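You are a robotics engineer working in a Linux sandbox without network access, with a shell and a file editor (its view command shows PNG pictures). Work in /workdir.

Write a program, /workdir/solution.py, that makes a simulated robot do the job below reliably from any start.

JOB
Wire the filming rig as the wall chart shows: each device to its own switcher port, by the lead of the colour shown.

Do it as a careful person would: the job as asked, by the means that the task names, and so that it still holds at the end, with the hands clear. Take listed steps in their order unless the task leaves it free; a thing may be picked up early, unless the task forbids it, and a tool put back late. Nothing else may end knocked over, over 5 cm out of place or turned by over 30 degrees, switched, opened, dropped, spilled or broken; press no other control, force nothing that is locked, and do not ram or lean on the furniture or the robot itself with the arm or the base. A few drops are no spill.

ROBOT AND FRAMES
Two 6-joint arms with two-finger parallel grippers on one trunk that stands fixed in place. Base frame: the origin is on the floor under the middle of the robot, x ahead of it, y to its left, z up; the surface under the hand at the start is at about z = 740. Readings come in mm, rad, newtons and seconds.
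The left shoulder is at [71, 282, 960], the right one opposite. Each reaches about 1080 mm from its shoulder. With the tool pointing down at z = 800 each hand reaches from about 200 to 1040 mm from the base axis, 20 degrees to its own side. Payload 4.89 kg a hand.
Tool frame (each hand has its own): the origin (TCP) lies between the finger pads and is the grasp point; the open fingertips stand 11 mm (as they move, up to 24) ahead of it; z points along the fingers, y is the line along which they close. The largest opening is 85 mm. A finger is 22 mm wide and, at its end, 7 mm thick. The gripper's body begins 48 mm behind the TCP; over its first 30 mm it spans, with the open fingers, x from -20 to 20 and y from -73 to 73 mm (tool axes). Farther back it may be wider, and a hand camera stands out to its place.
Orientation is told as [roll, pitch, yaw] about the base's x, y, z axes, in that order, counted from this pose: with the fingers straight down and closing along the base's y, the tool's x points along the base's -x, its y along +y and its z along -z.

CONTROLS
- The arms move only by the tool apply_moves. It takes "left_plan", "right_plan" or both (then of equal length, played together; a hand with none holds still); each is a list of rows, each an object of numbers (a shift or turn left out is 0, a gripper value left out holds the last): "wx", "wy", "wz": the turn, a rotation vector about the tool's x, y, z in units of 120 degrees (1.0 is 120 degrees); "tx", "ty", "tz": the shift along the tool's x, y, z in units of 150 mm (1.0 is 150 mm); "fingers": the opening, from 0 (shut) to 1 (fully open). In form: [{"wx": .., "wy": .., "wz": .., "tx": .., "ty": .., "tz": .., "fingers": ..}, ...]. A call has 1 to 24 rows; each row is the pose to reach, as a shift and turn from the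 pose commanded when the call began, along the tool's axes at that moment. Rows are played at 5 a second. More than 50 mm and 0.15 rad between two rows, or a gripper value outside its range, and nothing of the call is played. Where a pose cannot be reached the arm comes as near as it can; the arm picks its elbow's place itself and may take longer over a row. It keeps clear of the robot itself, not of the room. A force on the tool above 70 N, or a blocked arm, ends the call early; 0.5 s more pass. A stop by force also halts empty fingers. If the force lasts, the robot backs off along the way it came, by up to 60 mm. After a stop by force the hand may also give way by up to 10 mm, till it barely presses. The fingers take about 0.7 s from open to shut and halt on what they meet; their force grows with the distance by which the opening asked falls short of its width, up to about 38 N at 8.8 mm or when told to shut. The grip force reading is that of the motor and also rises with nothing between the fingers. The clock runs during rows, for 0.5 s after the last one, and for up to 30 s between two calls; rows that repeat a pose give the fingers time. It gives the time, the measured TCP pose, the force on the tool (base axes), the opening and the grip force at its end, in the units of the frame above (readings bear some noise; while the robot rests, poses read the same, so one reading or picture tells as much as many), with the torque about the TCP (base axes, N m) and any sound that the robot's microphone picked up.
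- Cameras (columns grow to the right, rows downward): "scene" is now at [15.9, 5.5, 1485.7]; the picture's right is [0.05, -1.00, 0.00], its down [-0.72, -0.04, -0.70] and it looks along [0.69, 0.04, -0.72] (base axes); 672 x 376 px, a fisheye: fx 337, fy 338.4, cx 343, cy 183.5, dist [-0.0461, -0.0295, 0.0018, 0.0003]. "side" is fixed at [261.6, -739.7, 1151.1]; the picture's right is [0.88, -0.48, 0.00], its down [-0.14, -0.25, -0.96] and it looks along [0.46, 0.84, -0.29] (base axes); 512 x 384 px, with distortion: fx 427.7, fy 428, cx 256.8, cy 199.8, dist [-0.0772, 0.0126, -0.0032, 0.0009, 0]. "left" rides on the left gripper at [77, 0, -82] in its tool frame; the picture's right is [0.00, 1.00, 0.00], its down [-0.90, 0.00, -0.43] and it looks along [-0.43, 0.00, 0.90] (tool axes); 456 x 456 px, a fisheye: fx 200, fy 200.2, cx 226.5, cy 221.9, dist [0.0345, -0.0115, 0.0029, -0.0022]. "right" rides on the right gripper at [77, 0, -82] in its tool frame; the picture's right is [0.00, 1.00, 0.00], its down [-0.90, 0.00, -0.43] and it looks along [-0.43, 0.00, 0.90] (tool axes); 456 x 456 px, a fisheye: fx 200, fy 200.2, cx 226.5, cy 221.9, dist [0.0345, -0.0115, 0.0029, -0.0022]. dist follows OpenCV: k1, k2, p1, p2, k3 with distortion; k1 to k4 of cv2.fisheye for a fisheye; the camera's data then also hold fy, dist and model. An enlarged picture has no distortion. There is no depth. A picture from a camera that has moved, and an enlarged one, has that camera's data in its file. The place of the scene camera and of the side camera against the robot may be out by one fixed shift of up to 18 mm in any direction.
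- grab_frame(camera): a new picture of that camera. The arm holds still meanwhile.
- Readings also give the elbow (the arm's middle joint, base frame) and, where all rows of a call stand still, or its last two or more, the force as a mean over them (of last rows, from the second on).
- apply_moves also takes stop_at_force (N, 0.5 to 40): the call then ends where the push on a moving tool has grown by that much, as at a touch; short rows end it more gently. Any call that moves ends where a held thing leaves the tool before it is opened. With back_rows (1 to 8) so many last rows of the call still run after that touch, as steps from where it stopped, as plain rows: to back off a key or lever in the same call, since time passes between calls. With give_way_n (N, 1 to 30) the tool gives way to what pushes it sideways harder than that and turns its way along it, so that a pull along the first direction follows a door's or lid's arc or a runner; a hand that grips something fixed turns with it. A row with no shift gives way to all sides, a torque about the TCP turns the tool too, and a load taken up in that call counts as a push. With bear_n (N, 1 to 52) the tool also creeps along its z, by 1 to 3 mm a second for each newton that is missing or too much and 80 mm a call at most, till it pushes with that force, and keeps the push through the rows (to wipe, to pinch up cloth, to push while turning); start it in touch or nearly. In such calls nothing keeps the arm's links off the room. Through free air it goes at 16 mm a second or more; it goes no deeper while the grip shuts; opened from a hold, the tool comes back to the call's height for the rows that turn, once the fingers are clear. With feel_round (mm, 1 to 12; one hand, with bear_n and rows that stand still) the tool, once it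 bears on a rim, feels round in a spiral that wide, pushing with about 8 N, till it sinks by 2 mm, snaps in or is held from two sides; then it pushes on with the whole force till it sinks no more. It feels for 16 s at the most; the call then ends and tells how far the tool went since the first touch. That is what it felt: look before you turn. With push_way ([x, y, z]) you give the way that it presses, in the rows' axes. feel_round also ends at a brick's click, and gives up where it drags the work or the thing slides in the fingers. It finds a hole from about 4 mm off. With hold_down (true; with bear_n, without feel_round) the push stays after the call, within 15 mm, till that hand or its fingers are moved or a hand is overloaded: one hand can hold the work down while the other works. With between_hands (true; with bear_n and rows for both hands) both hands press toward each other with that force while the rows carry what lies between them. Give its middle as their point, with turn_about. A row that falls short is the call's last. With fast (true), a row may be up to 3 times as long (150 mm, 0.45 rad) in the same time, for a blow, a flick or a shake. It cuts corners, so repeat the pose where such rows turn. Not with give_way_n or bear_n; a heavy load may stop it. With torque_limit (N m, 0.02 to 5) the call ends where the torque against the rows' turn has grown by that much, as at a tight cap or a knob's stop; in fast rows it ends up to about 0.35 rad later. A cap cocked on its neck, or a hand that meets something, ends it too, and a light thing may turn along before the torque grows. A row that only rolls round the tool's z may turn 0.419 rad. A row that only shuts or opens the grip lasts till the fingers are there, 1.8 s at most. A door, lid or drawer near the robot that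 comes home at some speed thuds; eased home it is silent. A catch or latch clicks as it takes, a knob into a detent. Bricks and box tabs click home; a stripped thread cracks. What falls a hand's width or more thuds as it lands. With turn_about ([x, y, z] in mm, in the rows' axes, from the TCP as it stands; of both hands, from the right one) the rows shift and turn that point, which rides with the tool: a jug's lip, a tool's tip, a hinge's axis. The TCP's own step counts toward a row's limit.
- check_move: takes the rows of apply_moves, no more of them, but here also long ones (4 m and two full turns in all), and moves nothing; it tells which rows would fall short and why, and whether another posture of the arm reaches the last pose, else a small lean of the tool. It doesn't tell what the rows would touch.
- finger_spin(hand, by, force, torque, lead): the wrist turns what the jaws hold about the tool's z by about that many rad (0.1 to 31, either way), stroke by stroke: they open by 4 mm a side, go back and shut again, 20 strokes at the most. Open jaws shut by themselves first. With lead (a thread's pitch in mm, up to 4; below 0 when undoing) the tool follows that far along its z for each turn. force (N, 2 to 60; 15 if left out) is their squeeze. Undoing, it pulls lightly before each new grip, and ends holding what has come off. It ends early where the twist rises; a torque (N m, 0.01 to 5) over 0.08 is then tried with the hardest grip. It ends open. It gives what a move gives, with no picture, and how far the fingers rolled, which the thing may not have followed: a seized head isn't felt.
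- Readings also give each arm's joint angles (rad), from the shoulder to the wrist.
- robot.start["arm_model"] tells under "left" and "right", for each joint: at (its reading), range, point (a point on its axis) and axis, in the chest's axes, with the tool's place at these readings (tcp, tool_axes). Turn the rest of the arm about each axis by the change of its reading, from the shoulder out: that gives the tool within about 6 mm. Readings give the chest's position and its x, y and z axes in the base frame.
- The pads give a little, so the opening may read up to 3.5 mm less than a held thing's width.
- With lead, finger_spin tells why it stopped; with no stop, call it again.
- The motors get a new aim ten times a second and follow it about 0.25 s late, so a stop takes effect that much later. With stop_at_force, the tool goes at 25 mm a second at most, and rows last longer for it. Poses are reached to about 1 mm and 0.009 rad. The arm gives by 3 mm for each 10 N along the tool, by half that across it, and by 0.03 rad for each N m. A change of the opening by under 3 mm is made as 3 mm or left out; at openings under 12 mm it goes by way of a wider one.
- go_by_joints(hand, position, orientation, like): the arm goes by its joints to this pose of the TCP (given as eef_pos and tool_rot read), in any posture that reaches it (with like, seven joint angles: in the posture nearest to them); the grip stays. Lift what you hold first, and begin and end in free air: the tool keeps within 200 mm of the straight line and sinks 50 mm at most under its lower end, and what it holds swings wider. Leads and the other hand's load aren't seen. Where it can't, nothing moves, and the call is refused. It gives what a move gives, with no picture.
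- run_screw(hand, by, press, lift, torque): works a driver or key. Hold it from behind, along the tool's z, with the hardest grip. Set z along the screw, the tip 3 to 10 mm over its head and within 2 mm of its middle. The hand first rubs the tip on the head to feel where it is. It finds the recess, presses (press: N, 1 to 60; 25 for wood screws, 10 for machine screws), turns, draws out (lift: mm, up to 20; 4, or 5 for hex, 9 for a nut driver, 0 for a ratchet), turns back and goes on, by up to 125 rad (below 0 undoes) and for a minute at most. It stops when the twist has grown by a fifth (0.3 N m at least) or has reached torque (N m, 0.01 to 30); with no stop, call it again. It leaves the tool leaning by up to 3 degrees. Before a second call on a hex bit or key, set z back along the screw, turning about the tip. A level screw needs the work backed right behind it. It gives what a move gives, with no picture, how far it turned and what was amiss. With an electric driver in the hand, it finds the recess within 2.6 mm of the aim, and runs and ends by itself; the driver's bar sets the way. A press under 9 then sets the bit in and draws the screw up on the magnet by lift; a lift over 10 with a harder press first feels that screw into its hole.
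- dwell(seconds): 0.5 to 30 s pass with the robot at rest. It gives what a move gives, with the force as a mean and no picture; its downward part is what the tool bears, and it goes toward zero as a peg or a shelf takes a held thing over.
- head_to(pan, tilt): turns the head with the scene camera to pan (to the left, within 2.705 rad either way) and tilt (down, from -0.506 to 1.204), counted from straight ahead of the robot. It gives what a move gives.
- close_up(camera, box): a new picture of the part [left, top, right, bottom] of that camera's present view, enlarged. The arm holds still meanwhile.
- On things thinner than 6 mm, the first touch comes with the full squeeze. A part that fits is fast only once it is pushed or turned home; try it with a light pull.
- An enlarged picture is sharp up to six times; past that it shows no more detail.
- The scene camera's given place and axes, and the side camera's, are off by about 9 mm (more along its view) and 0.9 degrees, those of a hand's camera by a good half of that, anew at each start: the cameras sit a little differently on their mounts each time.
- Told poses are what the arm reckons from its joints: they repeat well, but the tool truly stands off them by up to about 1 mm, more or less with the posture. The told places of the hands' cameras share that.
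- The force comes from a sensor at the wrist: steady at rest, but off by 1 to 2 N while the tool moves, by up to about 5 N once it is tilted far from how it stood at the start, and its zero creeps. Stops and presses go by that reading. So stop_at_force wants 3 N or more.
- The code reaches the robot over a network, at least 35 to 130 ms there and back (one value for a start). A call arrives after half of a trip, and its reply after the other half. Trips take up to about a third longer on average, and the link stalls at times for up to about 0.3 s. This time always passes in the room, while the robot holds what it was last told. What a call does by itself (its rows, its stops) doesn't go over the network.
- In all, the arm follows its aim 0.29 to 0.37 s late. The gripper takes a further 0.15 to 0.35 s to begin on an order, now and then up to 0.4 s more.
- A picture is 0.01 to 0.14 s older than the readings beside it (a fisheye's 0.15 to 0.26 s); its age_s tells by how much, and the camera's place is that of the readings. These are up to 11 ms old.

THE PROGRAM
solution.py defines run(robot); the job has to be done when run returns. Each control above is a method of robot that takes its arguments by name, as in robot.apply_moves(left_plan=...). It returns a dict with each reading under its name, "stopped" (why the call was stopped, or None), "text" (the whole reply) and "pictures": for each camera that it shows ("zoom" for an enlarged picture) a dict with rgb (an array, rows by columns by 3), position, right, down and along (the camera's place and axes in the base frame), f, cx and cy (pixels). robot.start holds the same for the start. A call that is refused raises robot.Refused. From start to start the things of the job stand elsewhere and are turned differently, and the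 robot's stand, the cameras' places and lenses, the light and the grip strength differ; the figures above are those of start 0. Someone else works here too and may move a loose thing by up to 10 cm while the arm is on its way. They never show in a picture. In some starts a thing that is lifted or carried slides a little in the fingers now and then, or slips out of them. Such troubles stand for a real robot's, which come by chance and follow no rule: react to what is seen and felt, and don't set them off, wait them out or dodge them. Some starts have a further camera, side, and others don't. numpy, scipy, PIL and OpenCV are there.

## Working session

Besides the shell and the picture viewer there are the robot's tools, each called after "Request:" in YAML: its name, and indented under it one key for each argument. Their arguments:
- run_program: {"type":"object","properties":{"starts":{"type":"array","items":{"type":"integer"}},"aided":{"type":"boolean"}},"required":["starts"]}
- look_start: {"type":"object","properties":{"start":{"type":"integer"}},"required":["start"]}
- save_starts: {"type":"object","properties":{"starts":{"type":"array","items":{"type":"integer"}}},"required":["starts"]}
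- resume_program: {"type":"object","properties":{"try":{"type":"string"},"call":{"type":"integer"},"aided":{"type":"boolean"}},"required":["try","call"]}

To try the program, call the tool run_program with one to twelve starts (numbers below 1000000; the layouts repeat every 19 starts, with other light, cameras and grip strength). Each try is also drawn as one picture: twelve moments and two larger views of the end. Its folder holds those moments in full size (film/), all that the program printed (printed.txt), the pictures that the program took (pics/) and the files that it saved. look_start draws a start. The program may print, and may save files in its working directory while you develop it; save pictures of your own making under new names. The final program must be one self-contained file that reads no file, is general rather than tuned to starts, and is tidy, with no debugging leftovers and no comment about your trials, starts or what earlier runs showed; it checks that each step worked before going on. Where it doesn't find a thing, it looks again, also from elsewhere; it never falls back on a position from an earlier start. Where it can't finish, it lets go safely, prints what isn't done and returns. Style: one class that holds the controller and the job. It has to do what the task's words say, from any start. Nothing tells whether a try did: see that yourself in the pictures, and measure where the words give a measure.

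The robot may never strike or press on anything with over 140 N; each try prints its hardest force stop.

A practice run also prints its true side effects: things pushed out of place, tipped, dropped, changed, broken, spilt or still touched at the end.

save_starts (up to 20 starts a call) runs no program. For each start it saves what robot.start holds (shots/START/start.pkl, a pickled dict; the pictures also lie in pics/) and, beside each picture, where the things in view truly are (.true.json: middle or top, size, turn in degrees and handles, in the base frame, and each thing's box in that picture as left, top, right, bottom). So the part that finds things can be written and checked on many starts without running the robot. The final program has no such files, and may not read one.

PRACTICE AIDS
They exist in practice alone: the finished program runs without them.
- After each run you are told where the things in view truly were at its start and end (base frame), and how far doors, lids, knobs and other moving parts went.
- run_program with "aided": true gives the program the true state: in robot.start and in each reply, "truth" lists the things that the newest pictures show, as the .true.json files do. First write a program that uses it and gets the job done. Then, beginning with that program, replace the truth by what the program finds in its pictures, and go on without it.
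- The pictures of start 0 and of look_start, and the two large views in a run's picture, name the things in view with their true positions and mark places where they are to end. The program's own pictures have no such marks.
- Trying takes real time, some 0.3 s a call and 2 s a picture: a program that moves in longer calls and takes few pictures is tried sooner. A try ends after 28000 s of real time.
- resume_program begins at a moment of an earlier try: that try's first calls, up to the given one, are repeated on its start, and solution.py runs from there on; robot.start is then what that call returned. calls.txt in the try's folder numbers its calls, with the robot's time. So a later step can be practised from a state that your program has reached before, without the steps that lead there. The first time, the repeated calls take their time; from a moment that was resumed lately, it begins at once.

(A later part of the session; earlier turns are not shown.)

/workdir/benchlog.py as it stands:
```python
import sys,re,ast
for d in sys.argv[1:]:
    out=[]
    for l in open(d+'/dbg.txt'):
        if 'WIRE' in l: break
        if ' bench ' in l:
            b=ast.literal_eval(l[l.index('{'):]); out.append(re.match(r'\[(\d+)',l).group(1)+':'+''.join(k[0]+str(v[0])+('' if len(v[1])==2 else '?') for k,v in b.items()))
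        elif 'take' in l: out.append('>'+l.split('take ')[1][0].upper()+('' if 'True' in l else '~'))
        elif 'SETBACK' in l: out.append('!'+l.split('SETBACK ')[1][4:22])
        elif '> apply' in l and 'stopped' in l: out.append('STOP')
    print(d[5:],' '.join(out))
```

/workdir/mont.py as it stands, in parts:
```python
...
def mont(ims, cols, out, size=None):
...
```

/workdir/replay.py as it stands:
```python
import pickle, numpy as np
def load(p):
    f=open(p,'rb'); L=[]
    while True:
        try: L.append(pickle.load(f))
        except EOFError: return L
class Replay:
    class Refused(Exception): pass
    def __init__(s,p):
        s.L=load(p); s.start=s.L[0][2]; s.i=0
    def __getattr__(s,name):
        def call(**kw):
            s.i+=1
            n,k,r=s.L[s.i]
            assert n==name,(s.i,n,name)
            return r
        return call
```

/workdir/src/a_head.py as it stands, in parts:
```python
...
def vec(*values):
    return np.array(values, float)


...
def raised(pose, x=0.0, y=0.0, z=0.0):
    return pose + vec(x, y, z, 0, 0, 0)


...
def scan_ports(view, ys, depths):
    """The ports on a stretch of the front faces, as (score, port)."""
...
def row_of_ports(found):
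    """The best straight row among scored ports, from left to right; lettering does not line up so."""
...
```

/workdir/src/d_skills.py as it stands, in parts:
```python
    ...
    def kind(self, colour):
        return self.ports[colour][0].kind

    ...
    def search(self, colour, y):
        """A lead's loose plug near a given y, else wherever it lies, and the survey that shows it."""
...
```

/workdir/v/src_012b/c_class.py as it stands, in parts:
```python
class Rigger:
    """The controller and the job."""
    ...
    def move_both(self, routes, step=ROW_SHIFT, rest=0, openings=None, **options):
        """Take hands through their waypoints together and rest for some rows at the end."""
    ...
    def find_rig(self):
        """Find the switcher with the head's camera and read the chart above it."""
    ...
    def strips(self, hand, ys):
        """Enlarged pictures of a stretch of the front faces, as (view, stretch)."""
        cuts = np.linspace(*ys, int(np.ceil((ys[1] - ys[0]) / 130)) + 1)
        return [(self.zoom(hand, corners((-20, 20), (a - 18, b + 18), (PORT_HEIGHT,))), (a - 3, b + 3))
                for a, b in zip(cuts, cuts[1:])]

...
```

Request:
run_program:
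  starts: [35,36,37,40,42,49]

```text
start 35: the program ran to its end; ended at 698 s after 462 calls; force stops 0; side effects: none; picture: runs/013_start35/film.png
truly, at the start (base frame, mm): red lead middle [714.0, -23.0, 744.0]; red plug middle [697.0, 239.0, 746.0], turned 6.0 degrees; red plug middle [741.0, -284.0, 746.0], turned -177.0 degrees; blue lead middle [790.0, -59.0, 743.0]; blue plug middle [800.0, 168.0, 746.0], turned -3.0 degrees; blue plug middle [779.0, -287.0, 746.0], turned 177.0 degrees; green lead middle [628.0, -120.0, 744.0]; green plug middle [632.0, 103.0, 746.0], turned 15.0 degrees; green plug middle [614.0, -346.0, 746.0], turned -178.0 degrees; white lead middle [715.0, -102.0, 743.0]; white plug middle [722.0, 146.0, 746.0], turned 19.0 degrees; white plug middle [715.0, -352.0, 746.0], turned -165.0 degrees; yellow lead middle [616.0, -21.0, 743.0]; yellow plug middle [586.0, 240.0, 746.0], turned 8.0 degrees; yellow plug middle [649.0, -281.0, 746.0], turned -175.0 degrees
truly, at the end (base frame, mm): red lead middle [709.0, 158.0, 754.0]; red plug middle [838.0, 278.0, 772.0], turned -90.0 degrees; red plug middle [840.0, 66.0, 772.0], turned -90.0 degrees; blue lead middle [722.0, 80.0, 752.0]; blue plug middle [839.0, 158.0, 772.0], turned -90.0 degrees; blue plug middle [839.0, 22.0, 771.0], turned -90.0 degrees; green lead middle [725.0, -125.0, 756.0]; green plug middle [842.0, -22.0, 772.0], turned -91.0 degrees; green plug middle [842.0, -202.0, 772.0], turned -89.0 degrees; white lead middle [711.0, -187.0, 752.0]; white plug middle [839.0, -66.0, 772.0], turned -90.0 degrees; white plug middle [839.0, -292.0, 771.0], turned -90.0 degrees; yellow lead middle [720.0, -262.0, 752.0]; yellow plug middle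 [839.0, -110.0, 771.0], turned -89.0 degrees; yellow plug middle [839.0, -402.0, 772.0], turned -90.0 degrees
All leads are wired.

start 36: the program ran to its end; ended at 1004 s after 754 calls; force stops 0; side effects: none; picture: runs/013_start36/film.png
truly, at the start (base frame, mm): red lead middle [552.0, -31.0, 743.0]; red plug middle [527.0, 231.0, 746.0], turned 6.0 degrees; red plug middle [578.0, -292.0, 746.0], turned -171.0 degrees; blue lead middle [699.0, 18.0, 743.0]; blue plug middle [725.0, 244.0, 746.0], turned -7.0 degrees; blue plug middle [672.0, -208.0, 746.0], turned 173.0 degrees; green lead middle [485.0, -135.0, 743.0]; green plug middle [489.0, 95.0, 746.0], turned -1.0 degrees; green plug middle [481.0, -365.0, 746.0], turned 179.0 degrees; white lead middle [726.0, -141.0, 743.0]; white plug middle [744.0, 121.0, 746.0], turned -7.0 degrees; white plug middle [724.0, -403.0, 746.0], turned -180.0 degrees; yellow lead middle [577.0, -129.0, 743.0]; yellow plug middle [559.0, 133.0, 746.0], turned 4.0 degrees; yellow plug middle [594.0, -391.0, 746.0], turned -176.0 degrees
truly, at the end (base frame, mm): red lead middle [610.0, 157.0, 753.0]; red plug middle [740.0, 278.0, 772.0], turned -91.0 degrees; red plug middle [740.0, 66.0, 772.0], turned -90.0 degrees; blue lead middle [623.0, 80.0, 752.0]; blue plug middle [739.0, 157.0, 771.0], turned -90.0 degrees; blue plug middle [739.0, 21.0, 771.0], turned -90.0 degrees; green lead middle [625.0, -124.0, 754.0]; green plug middle [742.0, -23.0, 772.0], turned -90.0 degrees; green plug middle [741.0, -202.0, 772.0], turned -90.0 degrees; white lead middle [675.0, -130.0, 747.0]; white plug middle [743.0, 105.0, 746.0], turned -6.0 degrees; white plug middle [739.0, -293.0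, 771.0], turned -90.0 degrees; yellow lead middle [621.0, -262.0, 751.0]; yellow plug middle [739.0, -110.0, 772.0], turned -90.0 degrees; yellow plug middle [739.0, -403.0, 771.0], turned -90.0 degrees
Setback: the white plug is not where it was seen.
Setback: the white plug is not where it was seen.
Setback: the white plug is not where it was seen.
Setback: the white plug is not where it was seen.
Setback: the white plug is not where it was seen.
Setback: the white plug is not where it was seen.
Setback: the white plug is not where it was seen.
Setback: the white plug is not where it was seen.
Setback: the white plug is not where it was seen.
Setback: the white plug is not where it was seen.
Setback: the white plug is not where it was seen.
Setback: the white plug is not where it was seen.
Setback: the white plug is not where it was seen.
Setback: the white plug is not where it was seen.
Setback: the white plug is not where it was seen.
Setback: the white plug is not where it was seen.
Setback: the white plug is not where it was seen.
Setback: the white plug is not where it was seen.
Setback: the white plug is not where it was seen.
Setback: the white plug is not where it was seen.
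Setback: the white plug is not where it was seen.
Setback: the white plug is not where it was seen.
Setback: the white plug is not where it was seen.
Setback: the white plug is not where it was seen.
Setback: the white plug is not where it was seen.
Setback: the white plug is not where it was seen.
Setback: the white plug is not where it was seen.
Setback: the white plug is not where it was seen.
Setback: the white plug is not where it was seen.
Setback: the white plug is not where it was seen.
Setback: the white plug is not where it was seen.
Setback: the white plug is not where it was seen.
Setback: the white plug is not where it was seen.
Setback: the white plug is not where it was seen.
Setback: the white plug is not where it was seen.
Not wired: white.

start 37: the program ran to its end; ended at 686 s after 471 calls; force stops 0; side effects: none; picture: runs/013_start37/film.png
truly, at the start (base frame, mm): red lead middle [645.0, 67.0, 745.0]; red plug middle [649.0, 329.0, 746.0], turned -1.0 degrees; red plug middle [660.0, -194.0, 746.0], turned -177.0 degrees; blue lead middle [775.0, -62.0, 743.0]; blue plug middle [807.0, 163.0, 746.0], turned -8.0 degrees; blue plug middle [742.0, -287.0, 746.0], turned 172.0 degrees; green lead middle [659.0, 40.0, 743.0]; green plug middle [710.0, 263.0, 746.0], turned -10.0 degrees; green plug middle [604.0, -182.0, 746.0], turned 168.0 degrees; white lead middle [708.0, -67.0, 743.0]; white plug middle [714.0, 195.0, 746.0], turned -1.0 degrees; white plug middle [701.0, -330.0, 746.0], turned 179.0 degrees; yellow lead middle [642.0, -62.0, 744.0]; yellow plug middle [637.0, 197.0, 746.0], turned 1.0 degrees; yellow plug middle [653.0, -320.0, 746.0], turned -169.0 degrees
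truly, at the end (base frame, mm): red lead middle [710.0, 209.0, 752.0]; red plug middle [839.0, 327.0, 772.0], turned -90.0 degrees; red plug middle [839.0, 115.0, 772.0], turned -90.0 degrees; blue lead middle [723.0, 129.0, 753.0]; blue plug middle [839.0, 207.0, 772.0], turned -90.0 degrees; blue plug middle [839.0, 71.0, 772.0], turned -89.0 degrees; green lead middle [725.0, -69.0, 754.0]; green plug middle [842.0, 27.0, 772.0], turned -90.0 degrees; green plug middle [842.0, -153.0, 772.0], turned -90.0 degrees; white lead middle [711.0, -137.0, 753.0]; white plug middle [839.0, -17.0, 772.0], turned -89.0 degrees; white plug middle [839.0, -242.0, 771.0], turned -90.0 degrees; yellow lead middle [720.0, -211.0, 752.0]; yellow plug middle [839.0, -61.0, 772.0], turned -89.0 degrees; yellow plug middle [839.0, -352.0, 772.0], turned -90.0 degrees
All leads are wired.

start 40: the program ran to its end; ended at 24 s after 17 calls; force stops 0; side effects: none; picture: runs/013_start40/film.png
truly, at the start (base frame, mm): red lead middle [672.0, 115.0, 744.0]; red plug middle [637.0, 375.0, 746.0], turned 6.0 degrees; red plug middle [697.0, -146.0, 746.0], turned 178.0 degrees; blue lead middle [774.0, 99.0, 743.0]; blue plug middle [808.0, 324.0, 746.0], turned -8.0 degrees; blue plug middle [740.0, -126.0, 746.0], turned 171.0 degrees; green lead middle [656.0, 135.0, 743.0]; green plug middle [717.0, 355.0, 746.0], turned -10.0 degrees; green plug middle [596.0, -85.0, 746.0], turned 166.0 degrees; white lead middle [750.0, -18.0, 743.0]; white plug middle [723.0, 243.0, 746.0], turned 6.0 degrees; white plug middle [774.0, -280.0, 746.0], turned -175.0 degrees; yellow lead middle [674.0, -31.0, 744.0]; yellow plug middle [615.0, 213.0, 746.0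], turned 36.0 degrees; yellow plug middle [696.0, -289.0, 746.0], turned -173.0 degrees
truly, at the end (base frame, mm): red lead middle [672.0, 115.0, 744.0]; red plug middle [637.0, 375.0, 746.0], turned 6.0 degrees; red plug middle [697.0, -146.0, 746.0], turned 178.0 degrees; blue lead middle [774.0, 99.0, 743.0]; blue plug middle [808.0, 324.0, 746.0], turned -8.0 degrees; blue plug middle [740.0, -126.0, 746.0], turned 171.0 degrees; green lead middle [656.0, 135.0, 743.0]; green plug middle [717.0, 355.0, 746.0], turned -10.0 degrees; green plug middle [596.0, -85.0, 746.0], turned 166.0 degrees; white lead middle [750.0, -18.0, 743.0]; white plug middle [723.0, 243.0, 746.0], turned 6.0 degrees; white plug middle [774.0, -280.0, 746.0], turned -175.0 degrees; yellow lead middle [674.0, -31.0, 744.0]; yellow plug middle [615.0, 213.0, 746.0], turned 36.0 degrees; yellow plug middle [696.0, -289.0, 746.0], turned -173.0 degrees
Setback: the switcher's ports were not found.
Not wired: red, blue, green, white, yellow.

start 42: the program ran to its end; ended at 1124 s after 871 calls; force stops 0; side effects: none; picture: runs/013_start42/film.png
truly, at the start (base frame, mm): red lead middle [545.0, 32.0, 743.0]; red plug middle [534.0, 294.0, 746.0], turned 2.0 degrees; red plug middle [554.0, -231.0, 746.0], turned -179.0 degrees; blue lead middle [712.0, -4.0, 744.0]; blue plug middle [709.0, 222.0, 746.0], turned 4.0 degrees; blue plug middle [715.0, -231.0, 746.0], turned -177.0 degrees; green lead middle [504.0, -205.0, 743.0]; green plug middle [509.0, 25.0, 746.0], turned -1.0 degrees; green plug middle [499.0, -435.0, 746.0], turned 179.0 degrees; white lead middle [692.0, -135.0, 743.0]; white plug middle [680.0, 126.0, 746.0], turned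 8.0 degrees; white plug middle [679.0, -397.0, 746.0], turned 176.0 degrees; yellow lead middle [556.0, -134.0, 743.0]; yellow plug middle [484.0, 113.0, 746.0], turned 30.0 degrees; yellow plug middle [582.0, -394.0, 746.0], turned -177.0 degrees
truly, at the end (base frame, mm): red lead middle [610.0, 159.0, 753.0]; red plug middle [740.0, 278.0, 772.0], turned -90.0 degrees; red plug middle [740.0, 66.0, 772.0], turned -90.0 degrees; blue lead middle [623.0, 81.0, 752.0]; blue plug middle [739.0, 158.0, 772.0], turned -90.0 degrees; blue plug middle [739.0, 21.0, 771.0], turned -90.0 degrees; green lead middle [626.0, -121.0, 753.0]; green plug middle [742.0, -22.0, 772.0], turned -90.0 degrees; green plug middle [742.0, -202.0, 772.0], turned -90.0 degrees; white lead middle [612.0, -187.0, 750.0]; white plug middle [739.0, -66.0, 772.0], turned -90.0 degrees; white plug middle [739.0, -292.0, 771.0], turned -90.0 degrees; yellow lead middle [620.0, -260.0, 752.0]; yellow plug middle [739.0, -110.0, 772.0], turned -90.0 degrees; yellow plug middle [739.0, -402.0, 771.0], turned -90.0 degrees
Setback: the fingers landed on something beside the yellow plug.
Setback: the fingers landed on something beside the yellow plug.
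Setback: the fingers landed on something beside the yellow plug.
Setback: the fingers landed on something beside the yellow plug.
Setback: the fingers landed on something beside the yellow plug.
Setback: the fingers landed on something beside the yellow plug.
Setback: the fingers landed on something beside the yellow plug.
Setback: the fingers landed on something beside the yellow plug.
Setback: the fingers landed on something beside the yellow plug.
Setback: the fingers landed on something beside the yellow plug.
Setback: the fingers landed on something beside the yellow plug.
Setback: the fingers landed on something beside the yellow plug.
Setback: the fingers landed on something beside the yellow plug.
Setback: the fingers landed on something beside the yellow plug.
Setback: the fingers landed on something beside the yellow plug.
Setback: the fingers landed on something beside the yellow plug.
All leads are wired.

start 49: the program ran to its end; ended at 827 s after 555 calls; force stops 0; side effects: none; picture: runs/013_start49/film.png
truly, at the start (base frame, mm): red lead middle [669.0, -38.0, 743.0]; red plug middle [725.0, 217.0, 746.0], turned -4.0 degrees; red plug middle [614.0, -292.0, 746.0], turned 180.0 degrees; blue lead middle [704.0, -113.0, 744.0]; blue plug middle [687.0, 113.0, 746.0], turned 8.0 degrees; blue plug middle [712.0, -340.0, 746.0], turned -179.0 degrees; green lead middle [549.0, -34.0, 743.0]; green plug middle [566.0, 195.0, 746.0], turned -4.0 degrees; green plug middle [533.0, -264.0, 746.0], turned 176.0 degrees; white lead middle [769.0, -28.0, 743.0]; white plug middle [780.0, 235.0, 746.0], turned -2.0 degrees; white plug middle [758.0, -290.0, 746.0], turned 178.0 degrees; yellow lead middle [669.0, -176.0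, 743.0]; yellow plug middle [604.0, 74.0, 746.0], turned 4.0 degrees; yellow plug middle [687.0, -433.0, 746.0], turned 172.0 degrees
truly, at the end (base frame, mm): red lead middle [660.0, 107.0, 753.0]; red plug middle [790.0, 228.0, 772.0], turned -90.0 degrees; red plug middle [790.0, 15.0, 771.0], turned -90.0 degrees; blue lead middle [673.0, 30.0, 752.0]; blue plug middle [789.0, 107.0, 771.0], turned -90.0 degrees; blue plug middle [789.0, -29.0, 771.0], turned -90.0 degrees; green lead middle [675.0, -174.0, 755.0]; green plug middle [792.0, -72.0, 772.0], turned -91.0 degrees; green plug middle [792.0, -253.0, 772.0], turned -90.0 degrees; white lead middle [661.0, -235.0, 751.0]; white plug middle [789.0, -116.0, 772.0], turned -90.0 degrees; white plug middle [789.0, -342.0, 771.0], turned -90.0 degrees; yellow lead middle [671.0, -311.0, 750.0]; yellow plug middle [789.0, -160.0, 771.0], turned -90.0 degrees; yellow plug middle [789.0, -452.0, 772.0], turned -90.0 degrees
Setback: the fingers landed on something beside the white plug.
All leads are wired.
```

```bash
cd /workdir && python benchlog.py runs/013_* | cut -c1-330; ls runs/013_start40/pics; cat runs/013_start40/calls.txt | cut -c1-150; python - <<'EOF'
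import cv2,mont,glob
fs=sorted(glob.glob('runs/013_start40/pics/*zoom*.png'))
mont.mont([cv2.imread(f) for f in fs][:8],4,'v/g.png')
EOF
```

```text
013_start35 50:y2w2g1b1r1 >R 76:y2w1g1b1 >B 102:y2w1g1 >G 128:y1w1 >W 154:y1
013_start36 50:y1w1g1b1r1 >R 76:y1w1g1b1 >G 102:y1w1b1 >Y 128:w1b1 >B 160:w1 !white plug is not  171:w1 !white plug is not  182:w1 !white plug is not  193:w1 !white plug is not  204:w1 !white plug is not  215:w1 !white plug is not  226:w1 !white plug is not  237:w1 !white plug is not  248:w1 !white plug is not  259:w1 !white plu
013_start37 50:y2w1g2b1r2 >W~ 75:y2g2b1r2 >B 107:y2g2r2 >R 133:y1g2 >Y 159:g1
013_start40 !switcher's ports w
013_start42 50:y1w1g1b1r2 >G~ 75:y1w1b1r2 >W 101:y1b1r2 >Y 127:b1r1 >R 153:b1 >B 185:
013_start49 50:y1w1g1b1r3 >B 76:y1w1g1r2 >G 102:y1w1r2 >Y 128:w1r1 >R 154:w1 STOP STOP STOP STOP >W !fingers landed on  193:w1 STOP >W 233:
000_left.json
000_left.png
000_right.json
000_right.png
000_scene.json
000_scene.png
000_side.json
000_side.png
003_scene.json
003_scene.png
004_zoom.json
004_zoom.png
005_zoom.json
005_zoom.png
007_zoom.json
007_zoom.png
008_zoom.json
008_zoom.png
011_zoom.json
011_zoom.png
012_zoom.json
012_zoom.png
014_zoom.json
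014_zoom.png
015_zoom.json
015_zoom.png
1 3.1 s apply_moves
2 4.3 s head_to
3 4.4 s grab_frame
4 4.5 s close_up
5 4.7 s close_up
6 8.9 s apply_moves
7 8.9 s close_up
8 9.0 s close_up
9 10.7 s apply_moves
10 10.8 s close_up
11 10.8 s close_up
12 12.7 s apply_moves
13 12.8 s close_up
14 12.8 s close_up
15 17.7 s apply_moves
16 22.4 s apply_moves
17 23.6 s apply_moves
```

View /workdir/v/g.png

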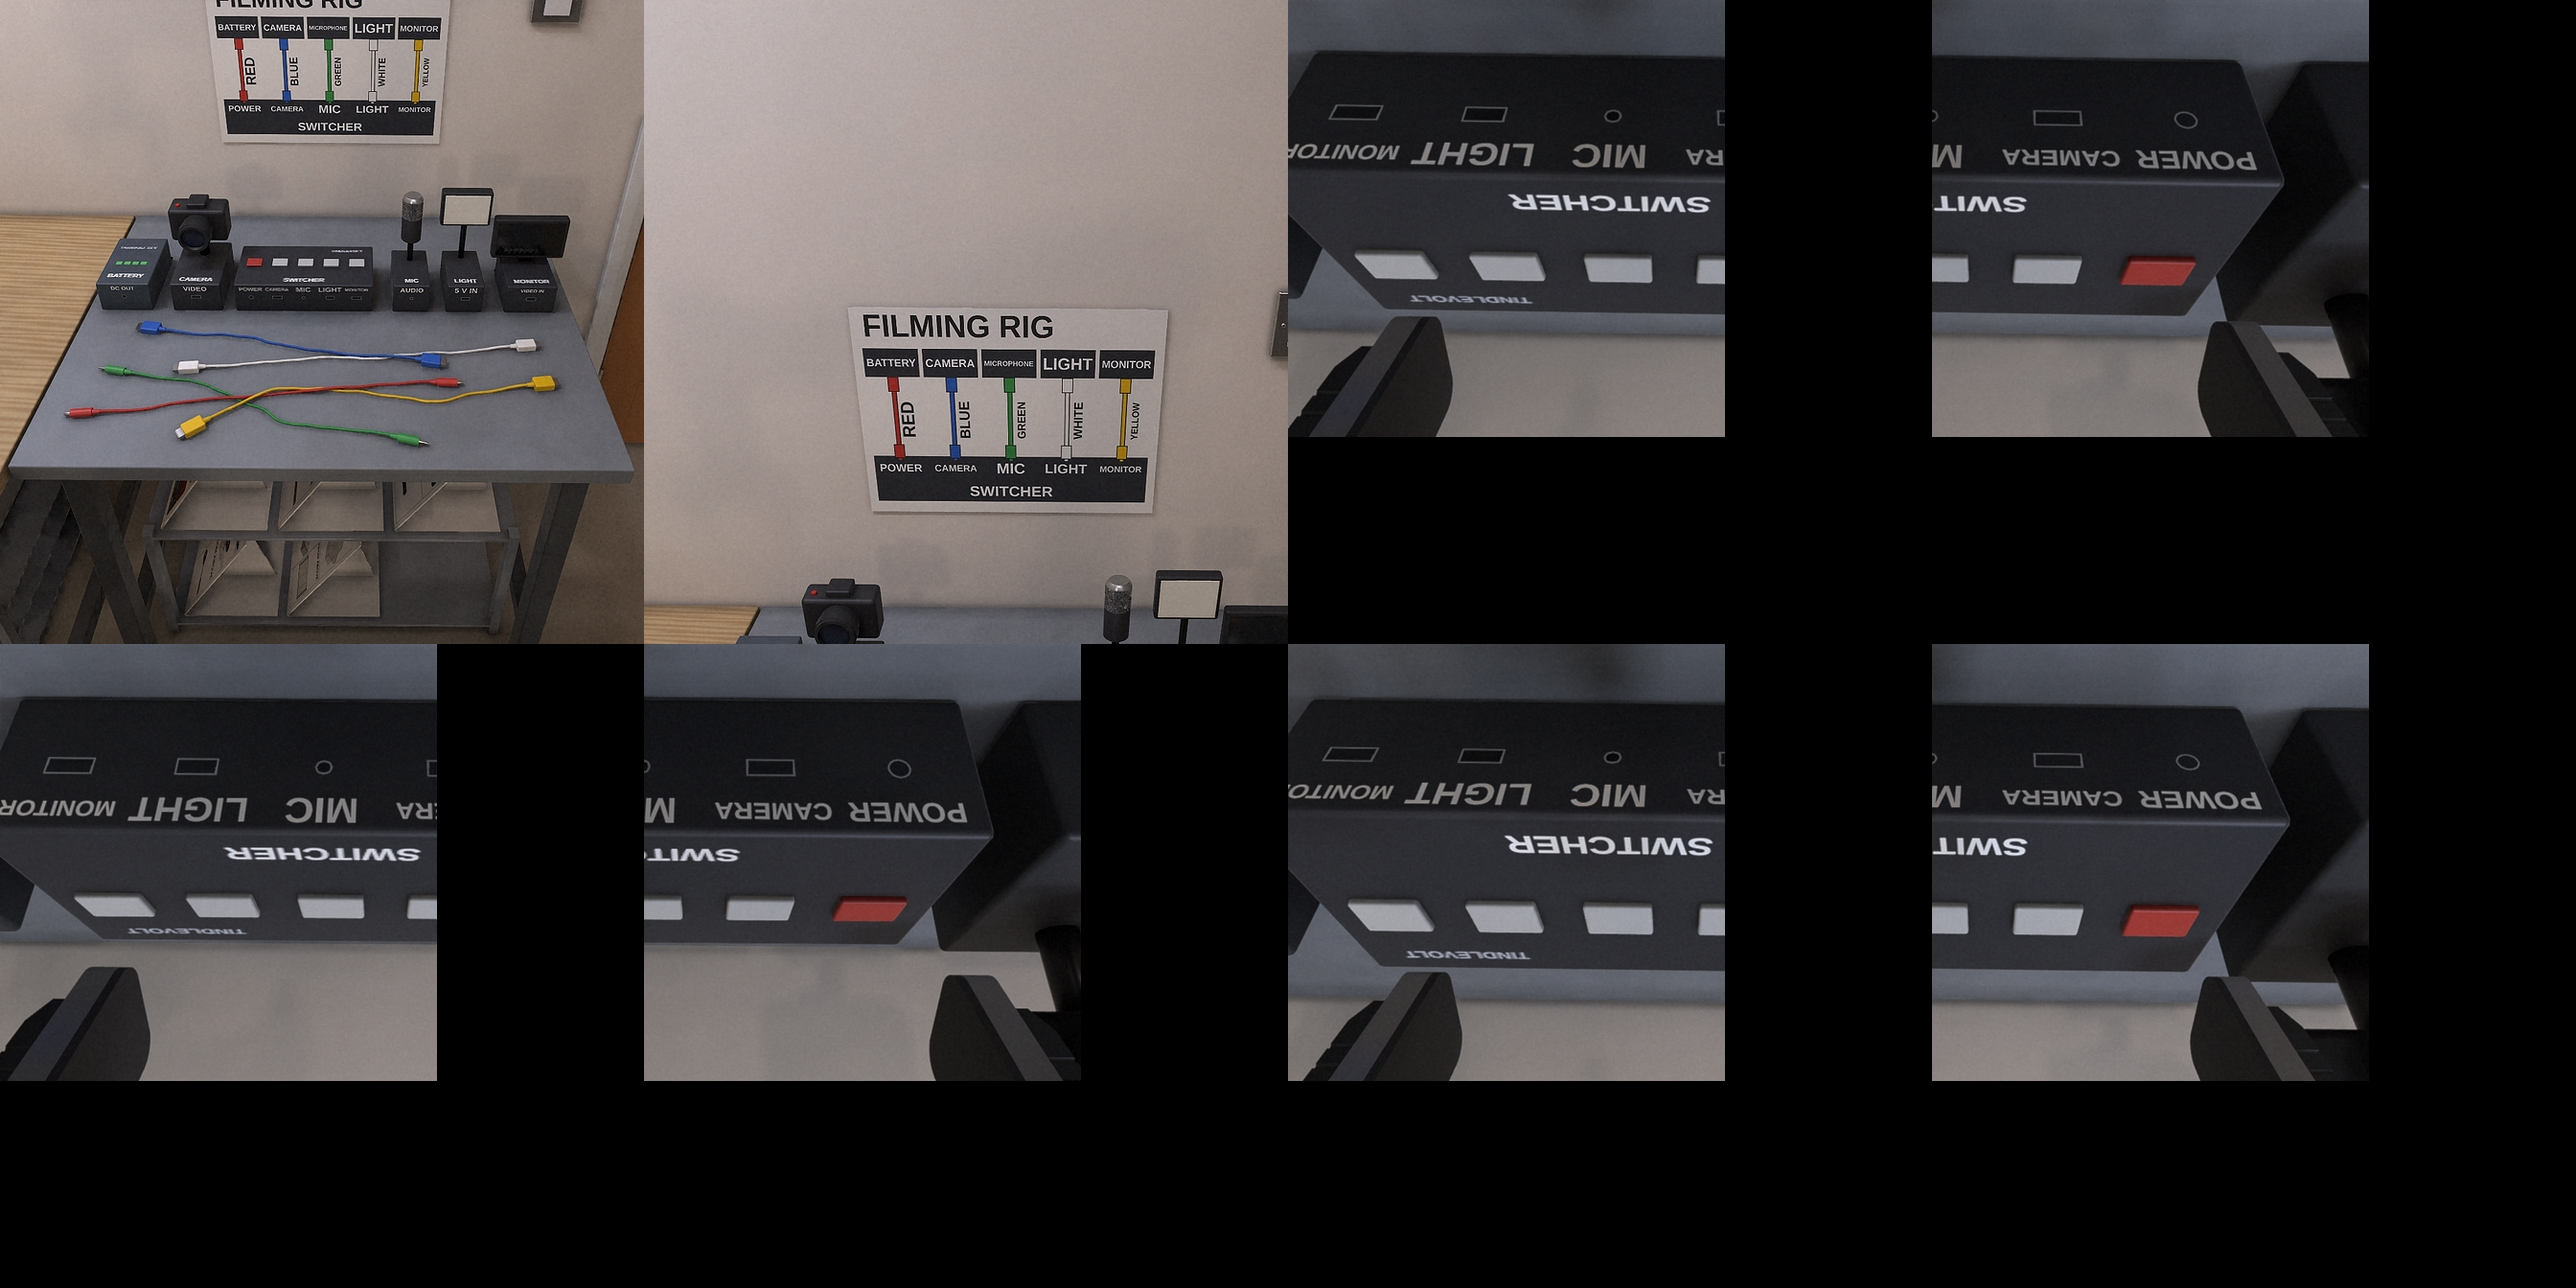

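```bash
cd /workdir && cat > rep40.py <<'EOF'
import sys
from replay import *
src=''.join(open('src/%s.py'%n).read() for n in ('a_head','b_plugs','c_class','d_skills','e_job'))
def dbg(*a): print(*a)
exec(src)
np.set_printoptions(precision=2,suppress=True)
r=Replay('runs/013_start40/log.pkl'); g=Rigger(r)
print(g.find_rig(), g.origin, g.heading[1,0])
back,lean=0,0.5
stance = vec(-92 - back, 0, 135, 0, -lean, 0)
g.move_both({"left": [stance], "right": [raised(stance, y=-300)]}, rest=1)
st=g.strips('left',(-130,130))
for depths in (np.arange(-42,43,7),np.arange(-84,43,7)):
    found=[i for v,ys in st for i in scan_ports(v,ys,depths)]
    for s,p in sorted(found,key=lambda i:-i[0])[:14]: print(round(s,2),p.place,p.kind.rim)
    print([p.place for p in row_of_ports(found)])
EOF
python rep40.py; grep RIG runs/01[123]*/dbg.txt | cut -c1-90; python - <<'EOF'
from replay import load
import glob
src=''.join(open('/workdir/src/%s.py'%n).read() for n in ('a_head','b_plugs','c_class','d_skills','e_job'))
from replay import *
def dbg(*a): pass
exec(src)
import re
for d in sorted(glob.glob('runs/01[123]*')):
    class R(Replay):
        def __init__(s,p):
            f=open(p,'rb'); s.L=[pickle.load(f) for _ in range(8)]; s.start=s.L[0][2]; s.i=0
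    g=Rigger(R(d+'/log.pkl')); g.find_rig()
    m=re.search(r'RIG \[(.*?)\]',open(d+'/dbg.txt').read())
    if m: print(d,(np.array(m.group(1).split(),float)-g.origin).round(0), round(np.degrees(g.heading[1,0])))
EOF
```

```text
['red', 'blue', 'green', 'white', 'yellow'] [907.  98. 740.] 0.0
0.85 [-24.45  94.51  32.  ] (7.2, 7.2)
0.78 [-24.57  94.33  32.  ] (7.2, 7.2)
0.78 [-22.34 104.51  32.  ] (5.2, 5.2)
0.78 [-22.3  104.67  32.  ] (5.2, 5.2)
0.78 [ -29.05 -119.2    32.  ] (5.2, 5.2)
0.73 [ -28.73 -119.47   32.  ] (5.2, 5.2)
[array([-24.45,  94.51,  32.  ]), array([ -29.05, -119.2 ,   32.  ])]
0.91 [ -51.48 -113.5    32.  ] (15.9, 6.3)
0.89 [-48.35  72.93  32.  ] (7.2, 7.2)
0.89 [-49.87 -20.86  32.  ] (5.2, 5.2)
0.87 [-50.82 -67.39  32.  ] (13.9, 6.3)
0.85 [-24.45  94.51  32.  ] (7.2, 7.2)
0.78 [-24.57  94.33  32.  ] (7.2, 7.2)
0.78 [-22.34 104.51  32.  ] (5.2, 5.2)
0.78 [-22.3  104.67  32.  ] (5.2, 5.2)
0.78 [ -29.05 -119.2    32.  ] (5.2, 5.2)
0.76 [-49.22  27.38  32.  ] (13.9, 6.3)
0.75 [-49.22  24.38  32.  ] (13.9, 6.3)
0.74 [ -51.36 -111.99   32.  ] (13.9, 6.3)
0.74 [-50.51 -67.49  32.  ] (15.9, 6.3)
0.73 [ -51.57 -114.97   32.  ] (13.9, 6.3)
[array([-48.35,  72.93,  32.  ]), array([-49.22,  27.38,  32.  ]), array([-49.87, -20.86,  32.  ]), array([-50.82, -67.39,  32.  ]), array([ -51.48, -113.5 ,   32.  ])]
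runs/011_start1/dbg.txt:[40 33s] RIG [854.551 -21.28  740.   ] -0.003
runs/011_start13/dbg.txt:[40 31s] RIG [754.472  27.881 740.   ] -0.001
runs/011_start7/dbg.txt:[40 30s] RIG [703.515 125.29  740.   ] -0.004
runs/011_start9/dbg.txt:[40 30s] RIG [754.443 130.037 740.   ] -0.002
runs/012_start19/dbg.txt:[40 31s] RIG [805.207  75.82  740.   ] 0.006
runs/012_start21/dbg.txt:[40 29s] RIG [854.851  77.572 740.   ] -0.001
runs/012_start22/dbg.txt:[40 32s] RIG [802.029  24.772 740.   ] 0.002
runs/012_start23/dbg.txt:[40 30s] RIG [754.208 -20.053 740.   ] 0.004
runs/012_start24/dbg.txt:[40 32s] RIG [704.725  80.079 740.   ] 0.007
runs/012_start25/dbg.txt:[40 29s] RIG [754.751 -73.898 740.   ] -0.003
runs/012_start27/dbg.txt:[40 32s] RIG [852.857  84.998 740.   ] 0.007
runs/012_start29/dbg.txt:[40 29s] RIG [754.431  29.926 740.   ] 0.005
runs/012_start30/dbg.txt:[40 30s] RIG [804.593 -73.487 740.   ] 0.003
runs/012_start31/dbg.txt:[40 28s] RIG [755.829  27.117 740.   ] -0.001
runs/012_start33/dbg.txt:[40 31s] RIG [804.461  74.813 740.   ] -0.004
runs/012_start34/dbg.txt:[40 32s] RIG [755.318  83.248 740.   ] -0.002
runs/013_start35/dbg.txt:[40 32s] RIG [855.089 -20.205 740.   ] 0.002
runs/013_start36/dbg.txt:[40 32s] RIG [755.936 -21.194 740.   ] -0.001
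runs/013_start37/dbg.txt:[40 30s] RIG [853.647  33.696 740.   ] 0.009
runs/013_start42/dbg.txt:[40 31s] RIG [753.554 -25.718 740.   ] 0.002
runs/013_start49/dbg.txt:[40 31s] RIG [804.279 -78.083 740.   ] -0.002
runs/011_start1 [ 8. -9.  0.] 0
runs/011_start13 [-27.  -8.   0.] 0
runs/011_start7 [-15.  15.   0.] 0
runs/011_start9 [-27. -28.   0.] 0
runs/012_start19 [ -2. -10.   0.] 0
runs/012_start21 [ 4. 22.  0.] 2
runs/012_start22 [-29. -23.   0.] -2
runs/012_start23 [-39. -14.   0.] 0
runs/012_start24 [ -6. -16.   0.] 0
runs/012_start25 [ 4. -8.  0.] 0
runs/012_start27 [2. 1. 0.] 2
runs/012_start29 [-19.  24.   0.] 0
runs/012_start30 [-2.  9.  0.] 0
runs/012_start31 [-25. -13.   0.] 0
runs/012_start33 [-11.   7.   0.] 0
runs/012_start34 [28.  3.  0.] 0
runs/013_start35 [-2.  2.  0.] 0
runs/013_start36 [-23.  -9.   0.] -2
runs/013_start37 [-29.  -4.   0.] 0
runs/013_start42 [-25.  -4.   0.] -2
runs/013_start49 [33.  2.  0.] 0
```

```bash
cd /workdir && sed -n '/\[154/,/WIRE/p' runs/013_start49/dbg.txt | cut -c1-220; grep -n -m6 -B1 SETBACK runs/013_start42/dbg.txt | cut -c1-200; grep -n -E "WIRE|draw" runs/013_start42/dbg.txt | head; ls runs/013_start36/keep | grep raw | sort -n | sed -n 9,16p | tr '\n' ' '; ls runs/013_start49/keep | grep raw | sort -n | sed -n 9,22p | tr '\n' ' ';  ls runs/013_start42/keep | grep raw | sort -n | sed -n 12,22p | tr '\n' ' '
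```

```text
[154 198s] bench {'white': (1, [[-23.0, 313.0], [-46.0, -212.0]])}
[158 207s]   > apply_moves stopped in row 6 (left hand): the force on the tool changed by as much as was asked; the commanded pose now li 
[158 207s]   draw [-1.728 -0.706 10.047 -0.012 -0.007 -0.001] [ 1.301 -0.697  4.   ]
[166 218s]   > apply_moves stopped in row 6 (left hand): the force on the tool changed by as much as was asked; the commanded pose now li 
[166 218s]   draw [-1.429 -0.179 10.247 -0.008 -0.005 -0.002] [ 1.8   -0.097  4.3  ]
[174 230s]   > apply_moves stopped in row 6 (left hand): the force on the tool changed by as much as was asked; the commanded pose now li 
[174 230s]   draw [-2.828 -0.654 10.347 -0.012 -0.002 -0.002] [1.7   0.003 4.7  ]
[182 240s]   > apply_moves stopped in row 5 (left hand): the force on the tool changed by as much as was asked; the commanded pose now li 
[182 240s]   take white left [-24.614 316.187   6.   ] 85.569 1.0 5 True short 21.985 [-8.303  1.784  4.4  ]
[182 240s] SETBACK the fingers landed on something beside the white plug
[193 248s] bench {'white': (1, [[-23.0, 313.0], [-47.0, -212.0]])}
[197 258s]   > apply_moves stopped in row 6 (left hand): the force on the tool changed by as much as was asked; the commanded pose now li 
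[197 258s]   draw [-0.33  -0.073  9.847 -0.008 -0.002 -0.002] [1.4   0.103 5.   ]
[205 269s]   draw [ 0.474 -0.758 -0.253 -0.001 -0.007 -0.002] [1.9   0.004 3.7  ]
[211 278s]   take white left [-66.36  311.854   6.   ] 90.056 1.0 5 True short 3.185 [-0.503  1.499  7.2  ]
[213 280s]   grip 17.1 [-5.099  0.    20.015] [-5.987  0.    20.089] 1.185 [1.198 0.802 0.4  ]
[233 309s] bench {}
[233 309s] WIRE yellow
22-[194 263s]   take yellow left [-144.621  457.028    6.   ] -92.229 -5 2 False short 6.877 [-0.703 -2.099 16.6  ]
23:[194 263s] SETBACK the fingers landed on something beside the yellow plug
24-[205 278s]   take yellow left [-144.539  457.425    6.   ] -92.276 -5 2 False short 6.977 [-1.703 -2.097 16.3  ]
25:[205 278s] SETBACK the fingers landed on something beside the yellow plug
26-[216 293s]   take yellow left [-144.623  457.298    6.   ] -92.146 -5 2 False short 6.977 [-1.103 -1.598 16.8  ]
27:[216 293s] SETBACK the fingers landed on something beside the yellow plug
28-[227 309s]   take yellow left [-144.559  456.967    6.   ] -92.146 -5 2 False short 6.777 [-3.403 -1.794 19.1  ]
29:[227 309s] SETBACK the fingers landed on something beside the yellow plug
30-[238 325s]   take yellow left [-144.621  457.095    6.   ] -92.134 -5 2 False short 7.077 [-1.304 -2.198 18.6  ]
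31:[238 325s] SETBACK the fingers landed on something beside the yellow plug
32-[249 340s]   take yellow left [-144.782  457.318    6.   ] -92.154 -5 2 False short 6.977 [-0.803 -1.799 16.7  ]
33:[249 340s] SETBACK the fingers landed on something beside the yellow plug
17:[157 209s]   draw [ 0.01   0.217  0.447 -0.001  0.005  0.004] [ 0.498 -1.401 -0.3  ]
21:[185 249s] WIRE yellow
54:[505 574s] WIRE white
79:[568 677s] WIRE green
104:[623 762s] WIRE blue
127:[675 837s] WIRE red
158:[744 936s] WIRE yellow
191:[848 1092s] WIRE white
192:[848 1092s] WIRE green
193:[848 1092s] WIRE blue
136_raw.png 160_raw.png 162_raw.png 171_raw.png 173_raw.png 182_raw.png 184_raw.png 193_raw.png 154_raw.png 156_raw.png 162_raw.png 164_raw.png 170_raw.png 172_raw.png 178_raw.png 180_raw.png 193_raw.png 195_raw.png 201_raw.png 203_raw.png 209_raw.png 233_raw.png 185_raw.png 190_raw.png 192_raw.png 201_raw.png 203_raw.png 212_raw.png 214_raw.png 223_raw.png 225_raw.png 234_raw.png 236_raw.png 
```

```bash
cd /workdir && python - <<'EOF'
import cv2,mont,glob
L=[('013_start36','162'),('013_start36','173'),('013_start49','156'),('013_start49','162'),('013_start49','195'),('013_start49','203'),('013_start42','192'),('013_start42','203')]
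ims=[cv2.imread('runs/%s/keep/%s_map.png'%l) for l in L]
mont.mont(ims,4,'v/g1.png',(400,400))
a=cv2.imread('v/g1.png'); b=cv2.imread('runs/013_start42/keep/190_map.png'); c=cv2.imread('runs/013_start36/keep/160_map.png')
mont.mont([b,c[:,:700]],2,'v/g2.png')
mont.mont([a,cv2.imread('v/g2.png')],1,'v/g.png')
EOF
```

```text
(no output)
```

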